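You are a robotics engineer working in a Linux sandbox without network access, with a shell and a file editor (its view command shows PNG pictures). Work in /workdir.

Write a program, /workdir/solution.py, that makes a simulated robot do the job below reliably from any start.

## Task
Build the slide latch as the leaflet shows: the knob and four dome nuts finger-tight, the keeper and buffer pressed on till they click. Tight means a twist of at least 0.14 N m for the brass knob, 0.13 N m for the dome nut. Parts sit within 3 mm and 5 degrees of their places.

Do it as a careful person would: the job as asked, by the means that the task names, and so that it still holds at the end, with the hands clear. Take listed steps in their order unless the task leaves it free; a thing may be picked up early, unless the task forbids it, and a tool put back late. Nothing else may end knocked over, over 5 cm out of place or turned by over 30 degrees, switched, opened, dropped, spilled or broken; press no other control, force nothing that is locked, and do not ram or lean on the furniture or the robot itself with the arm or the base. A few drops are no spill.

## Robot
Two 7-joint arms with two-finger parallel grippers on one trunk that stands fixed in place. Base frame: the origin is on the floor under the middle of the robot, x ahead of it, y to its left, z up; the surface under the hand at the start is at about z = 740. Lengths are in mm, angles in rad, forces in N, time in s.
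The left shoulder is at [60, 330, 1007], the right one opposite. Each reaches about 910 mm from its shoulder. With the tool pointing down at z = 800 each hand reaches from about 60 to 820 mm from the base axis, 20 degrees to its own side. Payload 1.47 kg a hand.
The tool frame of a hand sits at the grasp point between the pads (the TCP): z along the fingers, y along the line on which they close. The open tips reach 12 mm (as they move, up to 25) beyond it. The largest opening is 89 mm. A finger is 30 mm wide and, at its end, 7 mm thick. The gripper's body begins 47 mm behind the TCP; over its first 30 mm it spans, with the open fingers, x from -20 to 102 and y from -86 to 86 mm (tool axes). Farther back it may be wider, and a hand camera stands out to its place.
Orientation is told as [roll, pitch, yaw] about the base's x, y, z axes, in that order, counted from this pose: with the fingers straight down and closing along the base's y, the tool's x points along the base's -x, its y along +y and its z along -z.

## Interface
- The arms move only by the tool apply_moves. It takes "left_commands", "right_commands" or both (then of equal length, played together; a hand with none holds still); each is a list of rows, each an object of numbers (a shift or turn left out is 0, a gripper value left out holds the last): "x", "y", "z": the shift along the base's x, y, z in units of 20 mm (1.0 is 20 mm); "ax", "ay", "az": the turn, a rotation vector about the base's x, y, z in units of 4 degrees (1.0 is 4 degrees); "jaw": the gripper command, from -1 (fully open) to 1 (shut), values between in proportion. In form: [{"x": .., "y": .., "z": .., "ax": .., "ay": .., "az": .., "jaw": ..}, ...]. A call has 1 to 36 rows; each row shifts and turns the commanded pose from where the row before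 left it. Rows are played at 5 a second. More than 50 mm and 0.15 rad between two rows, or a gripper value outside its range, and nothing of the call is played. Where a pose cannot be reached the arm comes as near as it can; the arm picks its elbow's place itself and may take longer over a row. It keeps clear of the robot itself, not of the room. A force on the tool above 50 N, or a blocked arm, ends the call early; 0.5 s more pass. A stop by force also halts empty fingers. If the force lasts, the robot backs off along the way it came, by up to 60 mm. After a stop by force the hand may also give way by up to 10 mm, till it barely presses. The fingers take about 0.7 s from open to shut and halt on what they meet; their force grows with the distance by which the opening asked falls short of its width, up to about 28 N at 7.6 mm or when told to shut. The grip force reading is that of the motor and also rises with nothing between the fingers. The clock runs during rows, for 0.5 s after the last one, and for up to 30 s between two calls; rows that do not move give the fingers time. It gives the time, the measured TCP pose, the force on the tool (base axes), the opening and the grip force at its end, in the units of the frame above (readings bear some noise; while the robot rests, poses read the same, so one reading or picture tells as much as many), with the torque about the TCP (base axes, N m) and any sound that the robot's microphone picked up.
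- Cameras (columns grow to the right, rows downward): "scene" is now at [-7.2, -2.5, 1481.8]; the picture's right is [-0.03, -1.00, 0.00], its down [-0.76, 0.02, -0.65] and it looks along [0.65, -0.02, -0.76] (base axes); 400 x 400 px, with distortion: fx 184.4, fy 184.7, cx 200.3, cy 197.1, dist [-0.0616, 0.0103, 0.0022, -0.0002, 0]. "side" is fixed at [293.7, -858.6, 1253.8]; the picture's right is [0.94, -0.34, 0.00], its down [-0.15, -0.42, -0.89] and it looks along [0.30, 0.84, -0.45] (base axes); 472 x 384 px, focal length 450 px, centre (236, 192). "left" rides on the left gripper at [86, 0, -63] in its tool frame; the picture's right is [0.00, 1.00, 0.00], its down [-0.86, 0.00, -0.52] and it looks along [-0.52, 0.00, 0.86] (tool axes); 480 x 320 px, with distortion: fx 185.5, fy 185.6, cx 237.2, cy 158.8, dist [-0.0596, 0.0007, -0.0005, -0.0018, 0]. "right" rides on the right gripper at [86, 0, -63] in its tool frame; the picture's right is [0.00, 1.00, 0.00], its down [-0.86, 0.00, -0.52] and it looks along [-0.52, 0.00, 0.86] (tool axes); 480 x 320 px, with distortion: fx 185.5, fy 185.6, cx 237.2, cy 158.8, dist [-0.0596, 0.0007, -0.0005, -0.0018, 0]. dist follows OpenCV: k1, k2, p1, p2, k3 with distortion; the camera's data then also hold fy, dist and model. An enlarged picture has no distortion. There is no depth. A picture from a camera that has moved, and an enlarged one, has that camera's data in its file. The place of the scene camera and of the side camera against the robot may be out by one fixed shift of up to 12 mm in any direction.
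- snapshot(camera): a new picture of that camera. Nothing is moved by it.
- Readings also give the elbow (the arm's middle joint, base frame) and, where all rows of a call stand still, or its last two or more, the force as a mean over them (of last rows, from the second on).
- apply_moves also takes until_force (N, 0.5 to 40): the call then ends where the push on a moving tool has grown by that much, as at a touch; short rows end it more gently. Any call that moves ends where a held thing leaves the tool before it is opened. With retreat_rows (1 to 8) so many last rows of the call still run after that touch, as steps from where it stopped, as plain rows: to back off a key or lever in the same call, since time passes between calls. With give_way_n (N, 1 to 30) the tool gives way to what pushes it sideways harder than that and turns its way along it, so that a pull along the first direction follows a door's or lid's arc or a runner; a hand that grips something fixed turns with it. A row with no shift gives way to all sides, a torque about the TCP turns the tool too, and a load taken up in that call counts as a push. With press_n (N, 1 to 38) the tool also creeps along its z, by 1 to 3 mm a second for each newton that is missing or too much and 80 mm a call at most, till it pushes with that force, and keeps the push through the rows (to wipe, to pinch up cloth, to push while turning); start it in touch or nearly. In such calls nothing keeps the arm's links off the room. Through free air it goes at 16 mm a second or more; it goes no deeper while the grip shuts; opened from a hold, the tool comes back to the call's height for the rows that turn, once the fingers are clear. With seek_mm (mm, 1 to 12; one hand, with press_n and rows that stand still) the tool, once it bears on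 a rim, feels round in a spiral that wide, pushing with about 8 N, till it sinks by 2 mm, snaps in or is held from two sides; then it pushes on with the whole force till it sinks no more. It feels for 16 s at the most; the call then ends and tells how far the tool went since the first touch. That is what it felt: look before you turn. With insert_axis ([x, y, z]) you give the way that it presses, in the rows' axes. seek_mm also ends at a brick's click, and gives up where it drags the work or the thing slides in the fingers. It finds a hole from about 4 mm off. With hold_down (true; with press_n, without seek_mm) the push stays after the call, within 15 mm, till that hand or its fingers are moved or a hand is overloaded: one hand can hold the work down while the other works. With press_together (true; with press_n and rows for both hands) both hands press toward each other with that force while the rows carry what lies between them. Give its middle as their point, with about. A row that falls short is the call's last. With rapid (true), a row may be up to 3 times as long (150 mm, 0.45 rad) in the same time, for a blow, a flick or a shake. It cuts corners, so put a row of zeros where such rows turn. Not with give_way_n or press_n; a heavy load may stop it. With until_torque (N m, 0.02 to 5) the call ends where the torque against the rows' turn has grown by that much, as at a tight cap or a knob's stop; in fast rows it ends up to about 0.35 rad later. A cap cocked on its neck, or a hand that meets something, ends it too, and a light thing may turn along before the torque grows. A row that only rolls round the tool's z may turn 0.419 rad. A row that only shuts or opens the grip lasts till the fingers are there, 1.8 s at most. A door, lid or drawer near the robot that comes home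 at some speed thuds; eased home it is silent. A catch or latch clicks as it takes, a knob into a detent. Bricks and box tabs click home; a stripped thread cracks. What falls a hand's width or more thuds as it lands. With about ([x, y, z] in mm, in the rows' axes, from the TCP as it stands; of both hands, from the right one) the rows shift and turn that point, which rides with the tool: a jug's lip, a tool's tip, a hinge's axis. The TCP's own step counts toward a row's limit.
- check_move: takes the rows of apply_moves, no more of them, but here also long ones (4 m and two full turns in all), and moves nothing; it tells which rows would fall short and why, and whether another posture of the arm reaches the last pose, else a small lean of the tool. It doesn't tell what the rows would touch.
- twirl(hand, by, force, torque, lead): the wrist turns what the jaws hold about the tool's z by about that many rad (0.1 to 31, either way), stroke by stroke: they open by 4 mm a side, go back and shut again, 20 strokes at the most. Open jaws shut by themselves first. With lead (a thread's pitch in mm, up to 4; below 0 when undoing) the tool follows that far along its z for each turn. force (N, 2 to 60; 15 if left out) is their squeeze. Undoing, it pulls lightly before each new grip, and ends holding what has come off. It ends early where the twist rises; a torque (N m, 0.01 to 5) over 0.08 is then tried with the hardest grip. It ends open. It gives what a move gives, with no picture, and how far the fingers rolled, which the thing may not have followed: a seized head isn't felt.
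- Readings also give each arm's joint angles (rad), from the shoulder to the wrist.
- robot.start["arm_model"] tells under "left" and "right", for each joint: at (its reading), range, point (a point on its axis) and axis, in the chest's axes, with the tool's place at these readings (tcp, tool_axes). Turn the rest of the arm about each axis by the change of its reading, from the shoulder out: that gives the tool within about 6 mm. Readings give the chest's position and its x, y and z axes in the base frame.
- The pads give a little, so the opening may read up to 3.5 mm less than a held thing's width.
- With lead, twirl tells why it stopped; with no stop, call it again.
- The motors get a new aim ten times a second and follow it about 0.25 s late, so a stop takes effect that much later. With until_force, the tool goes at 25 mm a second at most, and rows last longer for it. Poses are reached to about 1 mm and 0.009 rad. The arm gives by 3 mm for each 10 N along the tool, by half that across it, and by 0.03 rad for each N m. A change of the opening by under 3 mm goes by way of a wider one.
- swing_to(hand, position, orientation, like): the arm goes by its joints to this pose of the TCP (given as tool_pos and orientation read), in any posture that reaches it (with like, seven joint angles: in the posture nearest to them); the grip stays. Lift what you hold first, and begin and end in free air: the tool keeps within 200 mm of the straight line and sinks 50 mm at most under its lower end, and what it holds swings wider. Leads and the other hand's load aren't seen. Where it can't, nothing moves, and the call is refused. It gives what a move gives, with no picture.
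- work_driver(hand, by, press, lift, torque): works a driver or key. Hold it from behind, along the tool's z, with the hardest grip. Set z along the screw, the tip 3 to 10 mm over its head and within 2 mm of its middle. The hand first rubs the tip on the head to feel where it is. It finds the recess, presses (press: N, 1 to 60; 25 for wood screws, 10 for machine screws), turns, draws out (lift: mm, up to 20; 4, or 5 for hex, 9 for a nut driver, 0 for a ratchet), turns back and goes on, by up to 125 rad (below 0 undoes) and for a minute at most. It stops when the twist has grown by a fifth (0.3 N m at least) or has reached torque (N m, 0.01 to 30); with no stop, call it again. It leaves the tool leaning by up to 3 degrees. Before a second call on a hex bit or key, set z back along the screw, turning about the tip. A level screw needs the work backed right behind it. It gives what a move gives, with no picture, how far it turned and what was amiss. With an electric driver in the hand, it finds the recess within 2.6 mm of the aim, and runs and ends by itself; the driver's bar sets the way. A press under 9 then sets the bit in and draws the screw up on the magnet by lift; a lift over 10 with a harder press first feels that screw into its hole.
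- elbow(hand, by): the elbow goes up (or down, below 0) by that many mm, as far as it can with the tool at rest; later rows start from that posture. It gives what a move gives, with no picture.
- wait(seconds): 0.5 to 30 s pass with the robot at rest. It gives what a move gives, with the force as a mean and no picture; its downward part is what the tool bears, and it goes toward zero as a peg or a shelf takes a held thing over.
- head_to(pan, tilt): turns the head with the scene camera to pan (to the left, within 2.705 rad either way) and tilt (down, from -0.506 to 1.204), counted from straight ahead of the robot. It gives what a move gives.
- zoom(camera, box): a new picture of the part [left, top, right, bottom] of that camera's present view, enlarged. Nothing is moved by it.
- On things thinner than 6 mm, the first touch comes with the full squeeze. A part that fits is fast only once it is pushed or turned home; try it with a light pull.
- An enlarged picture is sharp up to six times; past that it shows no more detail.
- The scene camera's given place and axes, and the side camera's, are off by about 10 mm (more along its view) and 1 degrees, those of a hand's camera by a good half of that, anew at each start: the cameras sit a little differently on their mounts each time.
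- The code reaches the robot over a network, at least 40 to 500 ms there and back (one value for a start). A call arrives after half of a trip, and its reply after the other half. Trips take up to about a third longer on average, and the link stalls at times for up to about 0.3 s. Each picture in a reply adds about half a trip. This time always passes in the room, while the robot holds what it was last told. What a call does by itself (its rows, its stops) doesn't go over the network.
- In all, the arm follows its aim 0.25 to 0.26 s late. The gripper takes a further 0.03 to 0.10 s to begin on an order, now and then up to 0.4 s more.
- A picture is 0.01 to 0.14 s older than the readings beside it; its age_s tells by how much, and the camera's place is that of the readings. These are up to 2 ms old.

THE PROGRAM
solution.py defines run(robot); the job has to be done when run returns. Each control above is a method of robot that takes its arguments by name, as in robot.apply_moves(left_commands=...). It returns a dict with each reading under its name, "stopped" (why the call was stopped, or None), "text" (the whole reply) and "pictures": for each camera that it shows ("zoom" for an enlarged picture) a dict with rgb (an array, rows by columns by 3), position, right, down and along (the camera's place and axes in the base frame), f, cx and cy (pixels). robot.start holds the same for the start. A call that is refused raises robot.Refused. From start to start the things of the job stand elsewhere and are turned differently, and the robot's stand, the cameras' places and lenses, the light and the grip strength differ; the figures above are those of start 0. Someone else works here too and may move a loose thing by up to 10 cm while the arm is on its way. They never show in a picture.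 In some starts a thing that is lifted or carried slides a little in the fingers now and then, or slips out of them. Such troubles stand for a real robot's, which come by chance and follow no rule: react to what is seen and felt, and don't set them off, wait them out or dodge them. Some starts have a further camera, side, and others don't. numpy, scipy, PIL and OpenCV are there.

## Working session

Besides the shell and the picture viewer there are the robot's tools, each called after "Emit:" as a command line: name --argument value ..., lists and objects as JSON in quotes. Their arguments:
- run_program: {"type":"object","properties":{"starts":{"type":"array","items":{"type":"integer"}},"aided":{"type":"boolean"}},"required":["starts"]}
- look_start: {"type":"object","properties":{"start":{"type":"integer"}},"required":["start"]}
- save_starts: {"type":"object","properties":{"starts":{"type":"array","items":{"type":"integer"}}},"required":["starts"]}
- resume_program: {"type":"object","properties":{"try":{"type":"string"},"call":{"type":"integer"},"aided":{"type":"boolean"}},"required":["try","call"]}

Start 0 reads:
clock: 0.0
left_tool_pos: [369.7, 129.5, 1072.7]
left_orientation: [0.0, 0.0, 0.0]
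left_contact_force: [0.2, -0.2, 0.1]
left_ft_torque: [-0.02, -0.02, 0.04]
left_width: 88.9
left_finger_force: 0.1
left_joint angles: [1.066, -0.41, -0.394, 2.105, -0.155, 1.421, -2.416]
left_elbow: [43.0, 402.4, 1292.3]
right_tool_pos: [425.2, -182.8, 1038.9]
right_orientation: [0.0, 0.0, 0.0]
right_contact_force: [-0.7, 0.3, -0.2]
right_ft_torque: [-0.03, -0.02, -0.01]
right_width: 88.7
right_finger_force: 0.2
right_joint angles: [1.424, -0.48, -0.85, 2.115, -0.363, 1.37, -2.433]
right_elbow: [83.5, -438.5, 1283.6]
chest position: [-0.1, -0.2, 1007.0]
chest axes: [[1.0, 0.0, 0.0], [0.0, 1.0, 0.0], [0.0, 0.0, 1.0]]
head pan, tilt: [-0.026, 0.867]
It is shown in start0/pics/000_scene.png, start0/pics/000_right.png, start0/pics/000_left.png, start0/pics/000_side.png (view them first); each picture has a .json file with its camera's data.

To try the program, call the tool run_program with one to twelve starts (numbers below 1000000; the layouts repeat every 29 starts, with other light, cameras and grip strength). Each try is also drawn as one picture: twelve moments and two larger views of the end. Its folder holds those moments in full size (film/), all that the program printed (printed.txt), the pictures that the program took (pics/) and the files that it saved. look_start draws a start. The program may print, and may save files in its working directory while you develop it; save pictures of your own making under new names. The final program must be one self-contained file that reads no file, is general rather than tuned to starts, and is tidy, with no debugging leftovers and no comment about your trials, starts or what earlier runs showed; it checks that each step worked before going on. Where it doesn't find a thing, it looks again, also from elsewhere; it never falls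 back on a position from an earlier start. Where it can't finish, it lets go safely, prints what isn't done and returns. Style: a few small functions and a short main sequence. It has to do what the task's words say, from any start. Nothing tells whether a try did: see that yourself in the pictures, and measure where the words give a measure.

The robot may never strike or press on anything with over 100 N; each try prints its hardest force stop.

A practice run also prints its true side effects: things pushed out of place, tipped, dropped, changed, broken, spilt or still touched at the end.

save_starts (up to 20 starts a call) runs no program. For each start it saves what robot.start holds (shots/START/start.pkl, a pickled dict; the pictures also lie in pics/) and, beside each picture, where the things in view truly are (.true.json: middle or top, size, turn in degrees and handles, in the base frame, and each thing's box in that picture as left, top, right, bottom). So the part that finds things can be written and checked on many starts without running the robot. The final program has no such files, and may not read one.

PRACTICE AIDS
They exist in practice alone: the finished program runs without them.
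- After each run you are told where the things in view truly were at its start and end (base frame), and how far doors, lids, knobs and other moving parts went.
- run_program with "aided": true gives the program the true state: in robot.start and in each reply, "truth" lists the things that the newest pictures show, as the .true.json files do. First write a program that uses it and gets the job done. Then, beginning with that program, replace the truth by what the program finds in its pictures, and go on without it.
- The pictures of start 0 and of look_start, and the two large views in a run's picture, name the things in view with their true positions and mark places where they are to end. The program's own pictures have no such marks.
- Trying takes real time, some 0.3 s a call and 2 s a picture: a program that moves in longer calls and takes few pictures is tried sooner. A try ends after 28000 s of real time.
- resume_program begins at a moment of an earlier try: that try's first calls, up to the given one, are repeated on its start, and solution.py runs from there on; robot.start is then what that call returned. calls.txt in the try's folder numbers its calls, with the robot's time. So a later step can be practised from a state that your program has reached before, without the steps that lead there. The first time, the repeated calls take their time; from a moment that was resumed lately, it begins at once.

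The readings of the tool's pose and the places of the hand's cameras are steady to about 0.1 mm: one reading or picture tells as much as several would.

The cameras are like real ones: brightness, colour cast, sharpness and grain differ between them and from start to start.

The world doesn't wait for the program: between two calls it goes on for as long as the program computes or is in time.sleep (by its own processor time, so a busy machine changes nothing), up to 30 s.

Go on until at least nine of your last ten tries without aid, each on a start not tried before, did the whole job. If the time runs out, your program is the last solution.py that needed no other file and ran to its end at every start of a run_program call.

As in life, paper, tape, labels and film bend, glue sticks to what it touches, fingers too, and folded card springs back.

```bash
cd /workdir; ls -laR . | head -50; for f in start0/pics/*.json; do echo $f; cat $f; echo; done; nproc; free -g; python3 -V
```

```text
.:
total 16
drwxr-xr-x  4 agent agent 4096 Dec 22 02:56 .
drwxr-xr-x 22 root  root  4096 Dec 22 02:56 ..
drwxr-xr-x  2 agent agent 4096 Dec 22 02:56 pics
drwxr-xr-x  3 agent agent 4096 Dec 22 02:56 start0

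./pics:
total 8
drwxr-xr-x 2 agent agent 4096 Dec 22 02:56 .
drwxr-xr-x 4 agent agent 4096 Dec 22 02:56 ..

./start0:
total 12
drwxr-xr-x 3 agent agent 4096 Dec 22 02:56 .
drwxr-xr-x 4 agent agent 4096 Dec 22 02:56 ..
drwxr-xr-x 2 agent agent 4096 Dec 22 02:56 pics

./start0/pics:
total 888
drwxr-xr-x 2 agent agent   4096 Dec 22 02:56 .
drwxr-xr-x 3 agent agent   4096 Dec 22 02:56 ..
-rw-r--r-- 1 agent agent    275 Jan  1  1970 000_left.json
-rw-r--r-- 1 agent agent 197946 Jan  1  1970 000_left.png
-rw-r--r-- 1 agent agent    276 Jan  1  1970 000_right.json
-rw-r--r-- 1 agent agent 204883 Jan  1  1970 000_right.png
-rw-r--r-- 1 agent agent    274 Jan  1  1970 000_scene.json
-rw-r--r-- 1 agent agent 207748 Jan  1  1970 000_scene.png
-rw-r--r-- 1 agent agent    195 Jan  1  1970 000_side.json
-rw-r--r-- 1 agent agent 262467 Jan  1  1970 000_side.png
start0/pics/000_left.json
{"position": [283.0, 129.7, 1135.8], "right": [0.0011, 1.0, -0.0015], "down": [0.8558, -0.0002, 0.5172], "along": [0.5172, -0.0017, -0.8558], "f": 185.5, "cx": 237.2, "cy": 158.8, "fy": 185.6, "dist": [-0.0596, 0.0007, -0.0005, -0.0018, 0], "model": "radial", "age_s": 0.046}
start0/pics/000_right.json
{"position": [338.0, -182.6, 1101.5], "right": [0.0013, 1.0, -0.0015], "down": [0.8557, -0.0004, 0.5175], "along": [0.5175, -0.0019, -0.8557], "f": 185.5, "cx": 237.2, "cy": 158.8, "fy": 185.6, "dist": [-0.0596, 0.0007, -0.0005, -0.0018, 0], "model": "radial", "age_s": 0.047}
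start0/pics/000_scene.json
{"position": [-7.2, -2.5, 1481.8], "right": [-0.0266, -0.9996, 0.0], "down": [-0.7624, 0.0203, -0.6468], "along": [0.6466, -0.0172, -0.7627], "f": 184.4, "cx": 200.3, "cy": 197.1, "fy": 184.7, "dist": [-0.0616, 0.0103, 0.0022, -0.0002, 0], "model": "radial", "age_s": 0.016}
start0/pics/000_side.json
{"position": [293.7, -858.6, 1253.8], "right": [0.9418, -0.3361, 0.0], "down": [-0.1513, -0.4239, -0.893], "along": [0.3001, 0.841, -0.4501], "f": 450.5, "cx": 236.0, "cy": 192.0, "age_s": 0.019}
2
               total        used        free      shared  buff/cache   available
Mem:               3           0           3           0           0           3
Swap:              0           0           0
Python 3.13.15
```

View /workdir/start0/pics/000_scene.png

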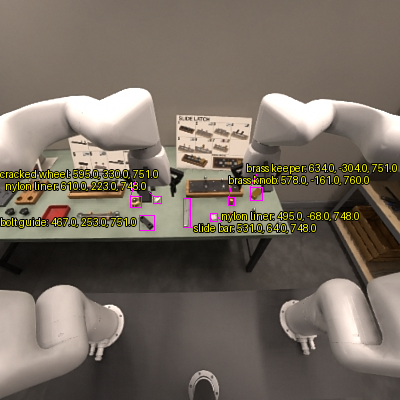

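View /workdir/start0/pics/000_right.png

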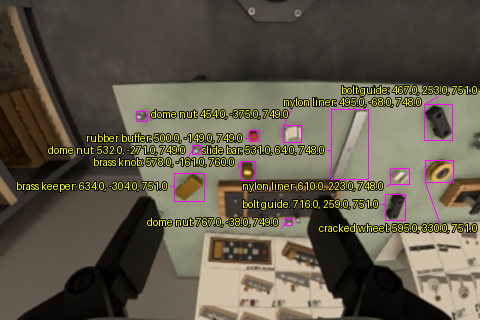

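View /workdir/start0/pics/000_left.png

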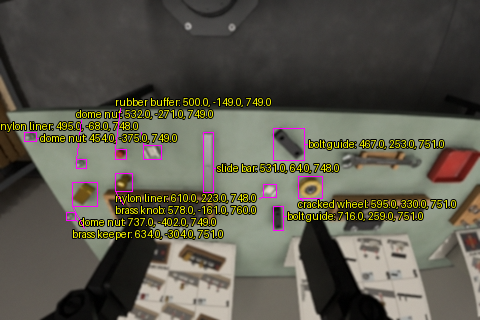

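View /workdir/start0/pics/000_side.png

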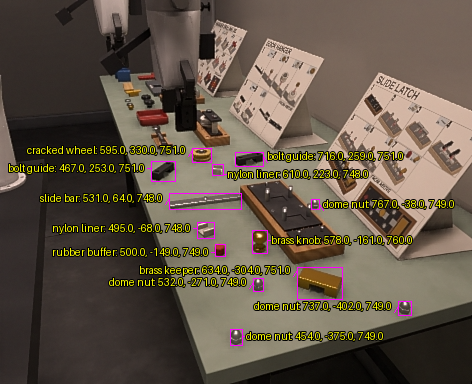

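Emit:
save_starts --starts '[0,1,2,3,4,5,6,7,8,9,10,11,12,13,14]'

```text
shots/0: start.pkl, pics/000_scene.true.json, pics/000_right.true.json, pics/000_left.true.json, pics/000_side.true.json
shots/1: start.pkl, pics/000_scene.true.json, pics/000_right.true.json, pics/000_left.true.json, pics/000_side.true.json
shots/2: start.pkl, pics/000_scene.true.json, pics/000_right.true.json, pics/000_left.true.json, pics/000_side.true.json
shots/3: start.pkl, pics/000_scene.true.json, pics/000_right.true.json, pics/000_left.true.json, pics/000_side.true.json
shots/4: start.pkl, pics/000_scene.true.json, pics/000_right.true.json, pics/000_left.true.json, pics/000_side.true.json
shots/5: start.pkl, pics/000_scene.true.json, pics/000_right.true.json, pics/000_left.true.json, pics/000_side.true.json
shots/6: start.pkl, pics/000_scene.true.json, pics/000_right.true.json, pics/000_left.true.json, pics/000_side.true.json
shots/7: start.pkl, pics/000_scene.true.json, pics/000_right.true.json, pics/000_left.true.json, pics/000_side.true.json
shots/8: start.pkl, pics/000_scene.true.json, pics/000_right.true.json, pics/000_left.true.json, pics/000_side.true.json
shots/9: start.pkl, pics/000_scene.true.json, pics/000_right.true.json, pics/000_left.true.json, pics/000_side.true.json
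shots/10: start.pkl, pics/000_scene.true.json, pics/000_right.true.json, pics/000_left.true.json, pics/000_side.true.json
shots/11: start.pkl, pics/000_scene.true.json, pics/000_right.true.json, pics/000_left.true.json, pics/000_side.true.json
shots/12: start.pkl, pics/000_scene.true.json, pics/000_right.true.json, pics/000_left.true.json, pics/000_side.true.json
shots/13: start.pkl, pics/000_scene.true.json, pics/000_right.true.json, pics/000_left.true.json, pics/000_side.true.json
shots/14: start.pkl, pics/000_scene.true.json, pics/000_right.true.json, pics/000_left.true.json, pics/000_side.true.json
```

```bash
cd /workdir; cat > solution.py <<'EOF'
import numpy as np, pickle
from PIL import Image
def run(robot):
    s = robot.start
    for k,v in s.items():
        if k not in ('pictures',): print(k, ':', v)
    print([m for m in dir(robot) if not m.startswith('_')])
    def z(cam, box, name):
        r = robot.zoom(camera=cam, box=box)
        p = r['pictures']
        print(r['text'])
        print({k:{a:(b if a!='rgb' else b.shape) for a,b in v.items()} for k,v in p.items()})
        Image.fromarray(p['zoom']['rgb']).save(name+'.png')
    z('scene',[170,105,255,180],'leaf')
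    z('scene',[130,160,280,240],'table')
    z('side',[310,70,472,260],'leafside')
    z('side',[230,170,330,260],'baseside')
    z('right',[190,220,400,320],'leafright')
    z('right',[210,170,320,240],'baseright')
EOF
```

```text
(no output)
```

Emit:
run_program --starts '[0]' --aided true

```text
start 0: the program ran to its end; ended at 2 s after 6 calls; force stops 0; side effects: none; picture: runs/002_start0/film.png
truly, at the start (base frame, mm): nylon liner middle [495.0, -68.0, 748.0], turned -167.0 degrees; bolt guide middle [716.0, 259.0, 751.0], turned -80.0 degrees; nylon liner middle [610.0, 223.0, 748.0], turned -26.0 degrees; bolt guide middle [467.0, 253.0, 751.0], turned -43.0 degrees; slide bar middle [531.0, 64.0, 748.0], turned -3.0 degrees; brass knob middle [578.0, -161.0, 760.0], turned 136.0 degrees; dome nut middle [737.0, -402.0, 749.0], turned -113.0 degrees; dome nut middle [532.0, -271.0, 749.0], turned 36.0 degrees; dome nut middle [454.0, -375.0, 749.0], turned -82.0 degrees; dome nut middle [767.0, -38.0, 749.0], turned -167.0 degrees; brass keeper middle [634.0, -304.0, 751.0], turned -136.0 degrees; rubber buffer middle [500.0, -149.0, 749.0], turned 167.0 degrees; cracked wheel middle [595.0, 330.0, 751.0], turned -90.0 degrees
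truly, at the end (base frame, mm): nylon liner middle [495.0, -68.0, 748.0], turned -167.0 degrees; bolt guide middle [716.0, 259.0, 751.0], turned -80.0 degrees; nylon liner middle [610.0, 223.0, 748.0], turned -26.0 degrees; bolt guide middle [467.0, 253.0, 751.0], turned -43.0 degrees; slide bar middle [531.0, 64.0, 748.0], turned -3.0 degrees; brass knob middle [578.0, -161.0, 760.0], turned 136.0 degrees; dome nut middle [737.0, -402.0, 749.0], turned -113.0 degrees; dome nut middle [532.0, -271.0, 749.0], turned 36.0 degrees; dome nut middle [454.0, -375.0, 749.0], turned -82.0 degrees; dome nut middle [767.0, -38.0, 749.0], turned -167.0 degrees; brass keeper middle [634.0, -304.0, 751.0], turned -136.0 degrees; rubber buffer middle [500.0, -149.0, 749.0], turned 167.0 degrees; cracked wheel middle [595.0, 330.0, 751.0], turned -90.0 degrees
, [-3.05433, 3.05433], [-1.65806, 3.10669], [-3.05433, 3.05433]], 'point': [[60.0, -330.0, 0.0], [60.0, -330.0, 0.0], [40.1, -463.9, 259.8], [83.7, -439.3, 275.9], [367.3, -232.4, 278.7], [367.3, -232.4, 278.7], [425.1, -182.9, 181.7]], 'axis': [[0.0, 0.0, 1.0], [-0.9892, 0.1468, 0.0], [-0.0678, -0.4571, 0.8868], [-0.555, 0.756, 0.3472], [0.7442, 0.6377, -0.199], [-0.6507, 0.7593, -0.0001], [0.0001, 0.0, -1.0]], 'slides': [False, False, False, False, False, False, False], 'tcp': [425.1, -182.9, 31.9], 'tool_axes': [[-1.0, -0.0001, -0.0001], [-0.0001, 1.0, 0.0], [0.0001, 0.0, -1.0]]}}
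['Refused', 'start']
4.60 times; it has an f, cx and cy of its own
{'zoom': {'position': array([  -7.2,   -2.5, 1481.8]), 'right': array([-0.0266, -0.9996,  0.    ]), 'down': array([-0.7624,  0.0203, -0.6468]), 'along': array([ 0.6466, -0.0172, -0.7627]), 'f': 848.8, 'cx': 142.2, 'cy': 456.4, 'age_s': 0.029, 'rgb': (400, 400, 3)}}
2.63 times; it has an f, cx and cy of its own
{'zoom': {'position': array([  -7.2,   -2.5, 1481.8]), 'right': array([-0.0266, -0.9996,  0.    ]), 'down': array([-0.7624,  0.0203, -0.6468]), 'along': array([ 0.6466, -0.0172, -0.7627]), 'f': 485.0, 'cx': 187.0, 'cy': 192.4, 'age_s': 0.013, 'rgb': (400, 400, 3)}}
2.02 times; it has an f, cx and cy of its own
{'zoom': {'position': array([ 293.7, -858.6, 1253.8]), 'right': array([ 0.9418, -0.3361,  0.    ]), 'down': array([-0.1513, -0.4239, -0.893 ]), 'along': array([ 0.3001,  0.841 , -0.4501]), 'f': 910.5, 'cx': -5.0, 'cy': 246.6, 'age_s': 0.043, 'rgb': (384, 472, 3)}}
4.27 times; it has an f, cx and cy of its own
{'zoom': {'position': array([ 293.7, -858.6, 1253.8]), 'right': array([ 0.9418, -0.3361,  0.    ]), 'down': array([-0.1513, -0.4239, -0.893 ]), 'along': array([ 0.3001,  0.841 , -0.4501]), 'f': 1922.1, 'cx': 48.3, 'cy': 93.9, 'age_s': 0.037, 'rgb': (384, 472, 3)}}
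2.04 times; it has an f, cx and cy of its own
{'zoom': {'position': array([ 338. , -182.6, 1101.5]), 'right': array([ 0.0012,  1.    , -0.0015]), 'down': array([ 8.557e-01, -4.000e-04,  5.175e-01]), 'along': array([ 0.5175, -0.0019, -0.8557]), 'f': 378.3, 'cx': 101.0, 'cy': -90.0, 'age_s': 0.045, 'rgb': (320, 480, 3)}}
4.26 times; it has an f, cx and cy of its own
{'zoom': {'position': array([ 338. , -182.6, 1101.5]), 'right': array([ 0.0013,  1.    , -0.0015]), 'down': array([ 8.557e-01, -4.000e-04,  5.175e-01]), 'along': array([ 0.5175, -0.0019, -0.8557]), 'f': 790.2, 'cx': 116.8, 'cy': -41.6, 'age_s': 0.038, 'rgb': (320, 480, 3)}}
```

```bash
cd /workdir; ls -R runs/002_start0; cat runs/002_start0/printed.txt | cut -c1-3000; cat runs/002_start0/calls.txt; cat shots/0/pics/000_side.true.json
```

```text
runs/002_start0:
baseright.png
baseside.png
calls.txt
film
film.png
leaf.png
leafright.png
leafside.png
pics
printed.txt
solution.py
table.png

runs/002_start0/film:
00_0s.png
01_0s.png
02_0s.png
03_0s.png
04_0s.png
05_0s.png
06_2s.png
07_2s.png
08_2s.png
09_2s.png
10_2s.png
11_2s.png

runs/002_start0/pics:
000_left.json
000_left.png
000_right.json
000_right.png
000_scene.json
000_scene.png
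000_side.json
000_side.png
001_zoom.json
001_zoom.png
002_zoom.json
002_zoom.png
003_zoom.json
003_zoom.png
004_zoom.json
004_zoom.png
005_zoom.json
005_zoom.png
006_zoom.json
006_zoom.png
stopped : None
text : clock: 0.0
left_tool_pos: [369.7, 129.5, 1072.7]
left_orientation: [0.0, 0.0, 0.0]
left_contact_force: [0.2, -0.2, 0.1]
left_ft_torque: [-0.02, -0.02, 0.04]
left_width: 88.9
left_finger_force: 0.1
left_joint angles: [1.066, -0.41, -0.394, 2.105, -0.155, 1.421, -2.416]
left_elbow: [43.0, 402.4, 1292.3]
right_tool_pos: [425.2, -182.8, 1038.9]
right_orientation: [0.0, 0.0, 0.0]
right_contact_force: [-0.7, 0.3, -0.2]
right_ft_torque: [-0.03, -0.02, -0.01]
right_width: 88.7
right_finger_force: 0.2
right_joint angles: [1.424, -0.48, -0.85, 2.115, -0.363, 1.37, -2.433]
right_elbow: [83.5, -438.5, 1283.6]
chest position: [-0.1, -0.2, 1007.0]
chest axes: [[1.0, 0.0, 0.0], [0.0, 1.0, 0.0], [0.0, 0.0, 1.0]]
head pan, tilt: [-0.026, 0.867]
clock : 0.0
left_tool_pos : [369.7, 129.5, 1072.7]
left_orientation : [0.0, 0.0, 0.0]
left_contact_force : [0.2, -0.2, 0.1]
left_ft_torque : [-0.02, -0.02, 0.04]
left_width : 88.9
left_finger_force : 0.1
left_joint angles : [1.066, -0.41, -0.394, 2.105, -0.155, 1.421, -2.416]
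left_elbow : [43.0, 402.4, 1292.3]
right_tool_pos : [425.2, -182.8, 1038.9]
right_orientation : [0.0, 0.0, 0.0]
right_contact_force : [-0.7, 0.3, -0.2]
right_ft_torque : [-0.03, -0.02, -0.01]
right_width : 88.7
right_finger_force : 0.2
right_joint angles : [1.424, -0.48, -0.85, 2.115, -0.363, 1.37, -2.433]
right_elbow : [83.5, -438.5, 1283.6]
chest position : [-0.1, -0.2, 1007.0]
chest axes : [[1.0, 0.0, 0.0], [0.0, 1.0, 0.0], [0.0, 0.0, 1.0]]
head pan, tilt : [-0.026, 0.867]
truth : [{'name': 'nylon liner', 'centre': [495.0, -68.0, 748.0], 'size': [24.0, 31.0, 16.0], 'yaw': -167.0, 'tilt': 0, 'foot_top_z': [740.0, 756.0]}, {'name': 'bolt guide', 'centre': [716.0, 259.0, 751.0], 'size': [24.0, 80.0, 22.0], 'yaw': -80.0, 'tilt': 0, 'foot_top_z': [740.0, 762.0]}, {'name': 'nylon liner', 'centre': [610.0, 223.0, 748.0], 'size': [24.0, 31.0, 16.0], 'yaw': -26.0, 'tilt': 0, 'foot_top_z': [740.0, 756.0]}, {'name': 'bolt guide', 'centre': [467.0, 253.0, 751.0], 'size': [24.0, 80.0, 22.0], 'yaw': -43.0, 'tilt': 0, 'foot_top_z': [740.0, 762.0]}, {'name': 'slide bar', 'centre': [531.0, 64.0, 748.0], 'size': [170.0, 22.0, 16.0], 'yaw': -3.0, 'tilt': 0, 'foot_top_z': [740.0, 756.0]}, {'name': 'brass knob', 'centre': [578.0, -161.0, 760.0], 'size': [30.0, 30.0, 40.0], 'yaw': 136.0, 'tilt': 0, 'foot_top_z': [740.0, 780.0]}, {'name': 'dome nut', 'centre': [737.0, -402.0, 749.0], 'size': [17.0, 20.0, 19.0], 'yaw': -113.0, 'tilt': 0, 'foot_top_z': [740.0, 759.0]}, {'name': 'dome nut', 'centre': [532.0, -271.0, 749.0], 'size': [17.0, 20.0, 19.0], 'yaw': 36.0, 'tilt': 0, 'foot_top_z': [740.0, 759.0]}, {'name': 'dome nut', 'centre': [454.0, -375.0, 749.0], 'size': [17.0, 20.0, 19.0], 'yaw': -82.0, 'tilt': 0, 'foot_top_z': [740.0, 759.0]}, {'name': 'dome nut', 'centre': [767.0, -38.0, 749.0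], 'size': [17.0, 20.0, 19.0], 'yaw': -167.0, 'tilt': 0, 'foot_top_z': [740.0, 759.0]}, {'name': 'brass keeper', 'centre': [634.0, -304.0, 751.0], 'size': [34.0, 70.0, 22.0], 'yaw': -136.0, 'tilt': 0, 'foot_top_z': [740.0, 762.0]}, {'name': 'rubber buffer', 'centre': [500.0, -149.0, 749.0], 'size': [20.0, 20.0, 18.0], 'yaw': 167.0, 'tilt': 0, 'foot_top_z': [740.0, 758.0]}, {'name': 'cracked wheel', 'centre': [595.0, 330.0, 751.0], 'size': [56.0, 56.0, 22.0], 'yaw': -90.0, 'tilt': 0, 'foot_top_z': [740.0, 762.0]}]
arm_model : {'left': {'at': [1.06657, -0.41033, -0.39479, 2.10469, -0.15586, 1.42052, -2.41641], 'range': [[-3.05433, 3.05433], [-2.02458, 2.05949], [-3.05433, 3.05433], [-0.05236, 3.15905], [-3.05433, 3.05433], [-1.65806, 3.10669], [-3.05433, 3.05433]], 'point': [[60.0, 330.0, 0.0], [60.0, 330.0, 0.0], [3.5, 432.3, 268.7], [42.7, 403.2, 288.0], [312.7, 180.0, 312.5], [312.7, 180.0, 312.5], [369.6, 129.6, 215.5]], 'axis': [[0.0, 0.0, -1.0], [0.8756, 0.4831, 0.0], [0.1927, -0.3493, -0.917], [0.6378, 0.7547, -0.1534], [-0.74, 0.6558, 0.1496], [0.6633, 0.7484, 0.0001], [0.0, 0.0, 1.0]], 'slides': [False, False, False, False, False, False, False], 'tcp': [369.6, 129.6, 65.7], 'tool_axes': [[-1.0, 0.0, 0.0], [0.0, 1.0, 0.0], [0.0, 0.0, -1.0]]}, 'right': {'at': [1.42349, -0.48031, -0.85015, 2.11586, -0.36216, 1.37043, -2.43316], 'range': [[-3.05433, 3.05433], [-2.02458, 2.05949], [-3.05433, 3.05433], [-0.05236, 3.15905], [-3.05433, 3.05433], [-1.65806, 3.10669], [-3.05433, 3.05433]], 'point': [[60.0, -330.0, 0.0], [60.0, -330.0, 0.0], [40.1, -463.9, 259.8], [83.7, -439.3, 275.9], [367.3, -232.4, 278.7], [367.3, -232.4, 278.7], [425.1, -182.9, 181.7]], 'axis': [[0.0, 0.0, 1.0], [-0.9892, 0.1468, 0.0], [-0.0678, -0.4571, 0.8868], [-0.555, 0.756, 0.3472], [0.7442, 0.6377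, -0.199], [-0.6507, 0.7593, -0.0001], [0.0001, 0.0, -1.0]], 'slides': [False, False, False, False, False, False, False], 'tcp': [425.1, -182.9, 31.9], 'tool_axes': [[-1.0, -0.0001, -0.0001], [-0.0001, 1.0, 0.0], [0.0001, 0.0, -1.0]]}}
['Refused', 'start']
4.60 times; it has an f, cx and cy of its own
{'zoom': {'position': array([  -7.2,   -2.5, 1481.8]), 'right': array([-0.0266, -0.9996,  0.    ]), 'down': array([-0.7624,  0.0203, -0.6468]), 'along': array([ 0.6466, -0.0172, -0.7627]), 'f': 848.8, 'cx': 142.2, 'cy': 456.4, 'age_s': 0.029, 'rgb': (400, 400, 3)}}
2.63 times; it has an f, cx and cy of its own
{'zoom': {'position': array([  -7.2,   -2.5, 1481.8]), 'right': array([-0.0266, -0.9996,  0.    ]), 'down': array([-0.7624,  0.0203, -0.6468]), 'along': array([ 0.6466, -0.0172, -0.7627]), 'f': 485.0, 'cx': 187.0, 'cy': 192.4, 'age_s': 0.013, 'rgb': (400, 400, 3)}}
2.02 times; it has an f, cx and cy of its own
{'zoom': {'position': array([ 293.7, -858.6, 1253.8]), 'right': array([ 0.9418, -0.3361,  0.    ]), 'down': array([-0.1513, -0.4239, -0.893 ]), 'along': array([ 0.3001,  0.841 , -0.4501]), 'f': 910.5, 'cx': -5.0, 'cy': 246.6, 'age_s': 0.043, 'rgb': (384, 472, 3)}}
4.27 times; it has an f, cx and cy of its own
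{'zoom': {'position': array([ 293.7, -858.6, 1253.8]), 'right': array([ 0.9418, -0.3361,  0.    ]), 'down': array([-0.1513, -0.4239, -0.893 ]), 'along': array([ 0.3001,  0.841 , -0.4501]), 'f': 1922.1, 'cx': 48.3, 'cy': 93.9, 'age_s': 0.037, 'rgb': (384, 472, 3)}}
2.04 times; it has an f, cx and cy of its own
{'zoom': {'position': array([ 338. , -182.6, 1101.5]), 'right': array([ 0.0012,  1.    , -0.0015]), 'down': array([ 8.557e-01, -4.000e-04,  5.175e-01]), 'along': array([ 0.5175, -0.0019, -0.8557]), 'f': 378.3, 'cx': 101.0, 'cy': -90.0, 'age_s': 0.045, 'rgb': (320, 480, 3)}}
4.26 times; it has an f, cx and cy of its own
{'zoom': {'position': array([ 338. , -182.6, 1101.5]), 'right': array([ 0.0013,  1.    , -0.0015]), 'down': array([ 8.557e-01, -4.000e-04,  5.175e-01]), 'along': array([ 0.5175, -0.0019, -0.8557]), 'f': 790.2, 'cx': 116.8, 'cy': -41.6, 'age_s': 0.038, 'rgb': (320, 480, 3)}}
1 0.1 s zoom
2 0.3 s zoom
3 0.6 s zoom
4 0.8 s zoom
5 1.1 s zoom
6 1.4 s zoom
{"time_s": 0.0, "things": [{"name": "nylon liner", "centre": [495.0, -68.0, 748.0], "size": [24.0, 31.0, 16.0], "yaw": -167.0, "tilt": 0, "foot_top_z": [740.0, 756.0], "box": [197, 222, 214, 238]}, {"name": "bolt guide", "centre": [716.0, 259.0, 751.0], "size": [24.0, 80.0, 22.0], "yaw": -80.0, "tilt": 0, "foot_top_z": [740.0, 762.0], "box": [235, 152, 263, 166]}, {"name": "nylon liner", "centre": [610.0, 223.0, 748.0], "size": [24.0, 31.0, 16.0], "yaw": -26.0, "tilt": 0, "foot_top_z": [740.0, 756.0], "box": [212, 164, 223, 175]}, {"name": "bolt guide", "centre": [467.0, 253.0, 751.0], "size": [24.0, 80.0, 22.0], "yaw": -43.0, "tilt": 0, "foot_top_z": [740.0, 762.0], "box": [151, 161, 175, 181]}, {"name": "slide bar", "centre": [531.0, 64.0, 748.0], "size": [170.0, 22.0, 16.0], "yaw": -3.0, "tilt": 0, "foot_top_z":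 [740.0, 756.0], "box": [169, 193, 241, 209]}, {"name": "brass knob", "centre": [578.0, -161.0, 760.0], "size": [30.0, 30.0, 40.0], "yaw": 136.0, "tilt": 0, "foot_top_z": [740.0, 780.0], "box": [252, 230, 267, 253]}, {"name": "dome nut", "centre": [737.0, -402.0, 749.0], "size": [17.0, 20.0, 19.0], "yaw": -113.0, "tilt": 0, "foot_top_z": [740.0, 759.0], "box": [398, 301, 411, 315]}, {"name": "dome nut", "centre": [532.0, -271.0, 749.0], "size": [17.0, 20.0, 19.0], "yaw": 36.0, "tilt": 0, "foot_top_z": [740.0, 759.0], "box": [253, 278, 263, 291]}, {"name": "dome nut", "centre": [454.0, -375.0, 749.0], "size": [17.0, 20.0, 19.0], "yaw": -82.0, "tilt": 0, "foot_top_z": [740.0, 759.0], "box": [230, 329, 242, 345]}, {"name": "dome nut", "centre": [767.0, -38.0, 749.0], "size": [17.0, 20.0, 19.0], "yaw": -167.0, "tilt": 0, "foot_top_z": [740.0, 759.0], "box": [311, 199, 319, 209]}, {"name": "brass keeper", "centre": [634.0, -304.0, 751.0], "size": [34.0, 70.0, 22.0], "yaw": -136.0, "tilt": 0, "foot_top_z": [740.0, 762.0], "box": [297, 267, 342, 299]}, {"name": "rubber buffer", "centre": [500.0, -149.0, 749.0], "size": [20.0, 20.0, 18.0], "yaw": 167.0, "tilt": 0, "foot_top_z": [740.0, 758.0], "box": [215, 244, 225, 256]}, {"name": "cracked wheel", "centre": [595.0, 330.0, 751.0], "size": [56.0, 56.0, 22.0], "yaw": -90.0, "tilt": 0, "foot_top_z": [740.0, 762.0], "box": [192, 148, 211, 162]}]}
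```

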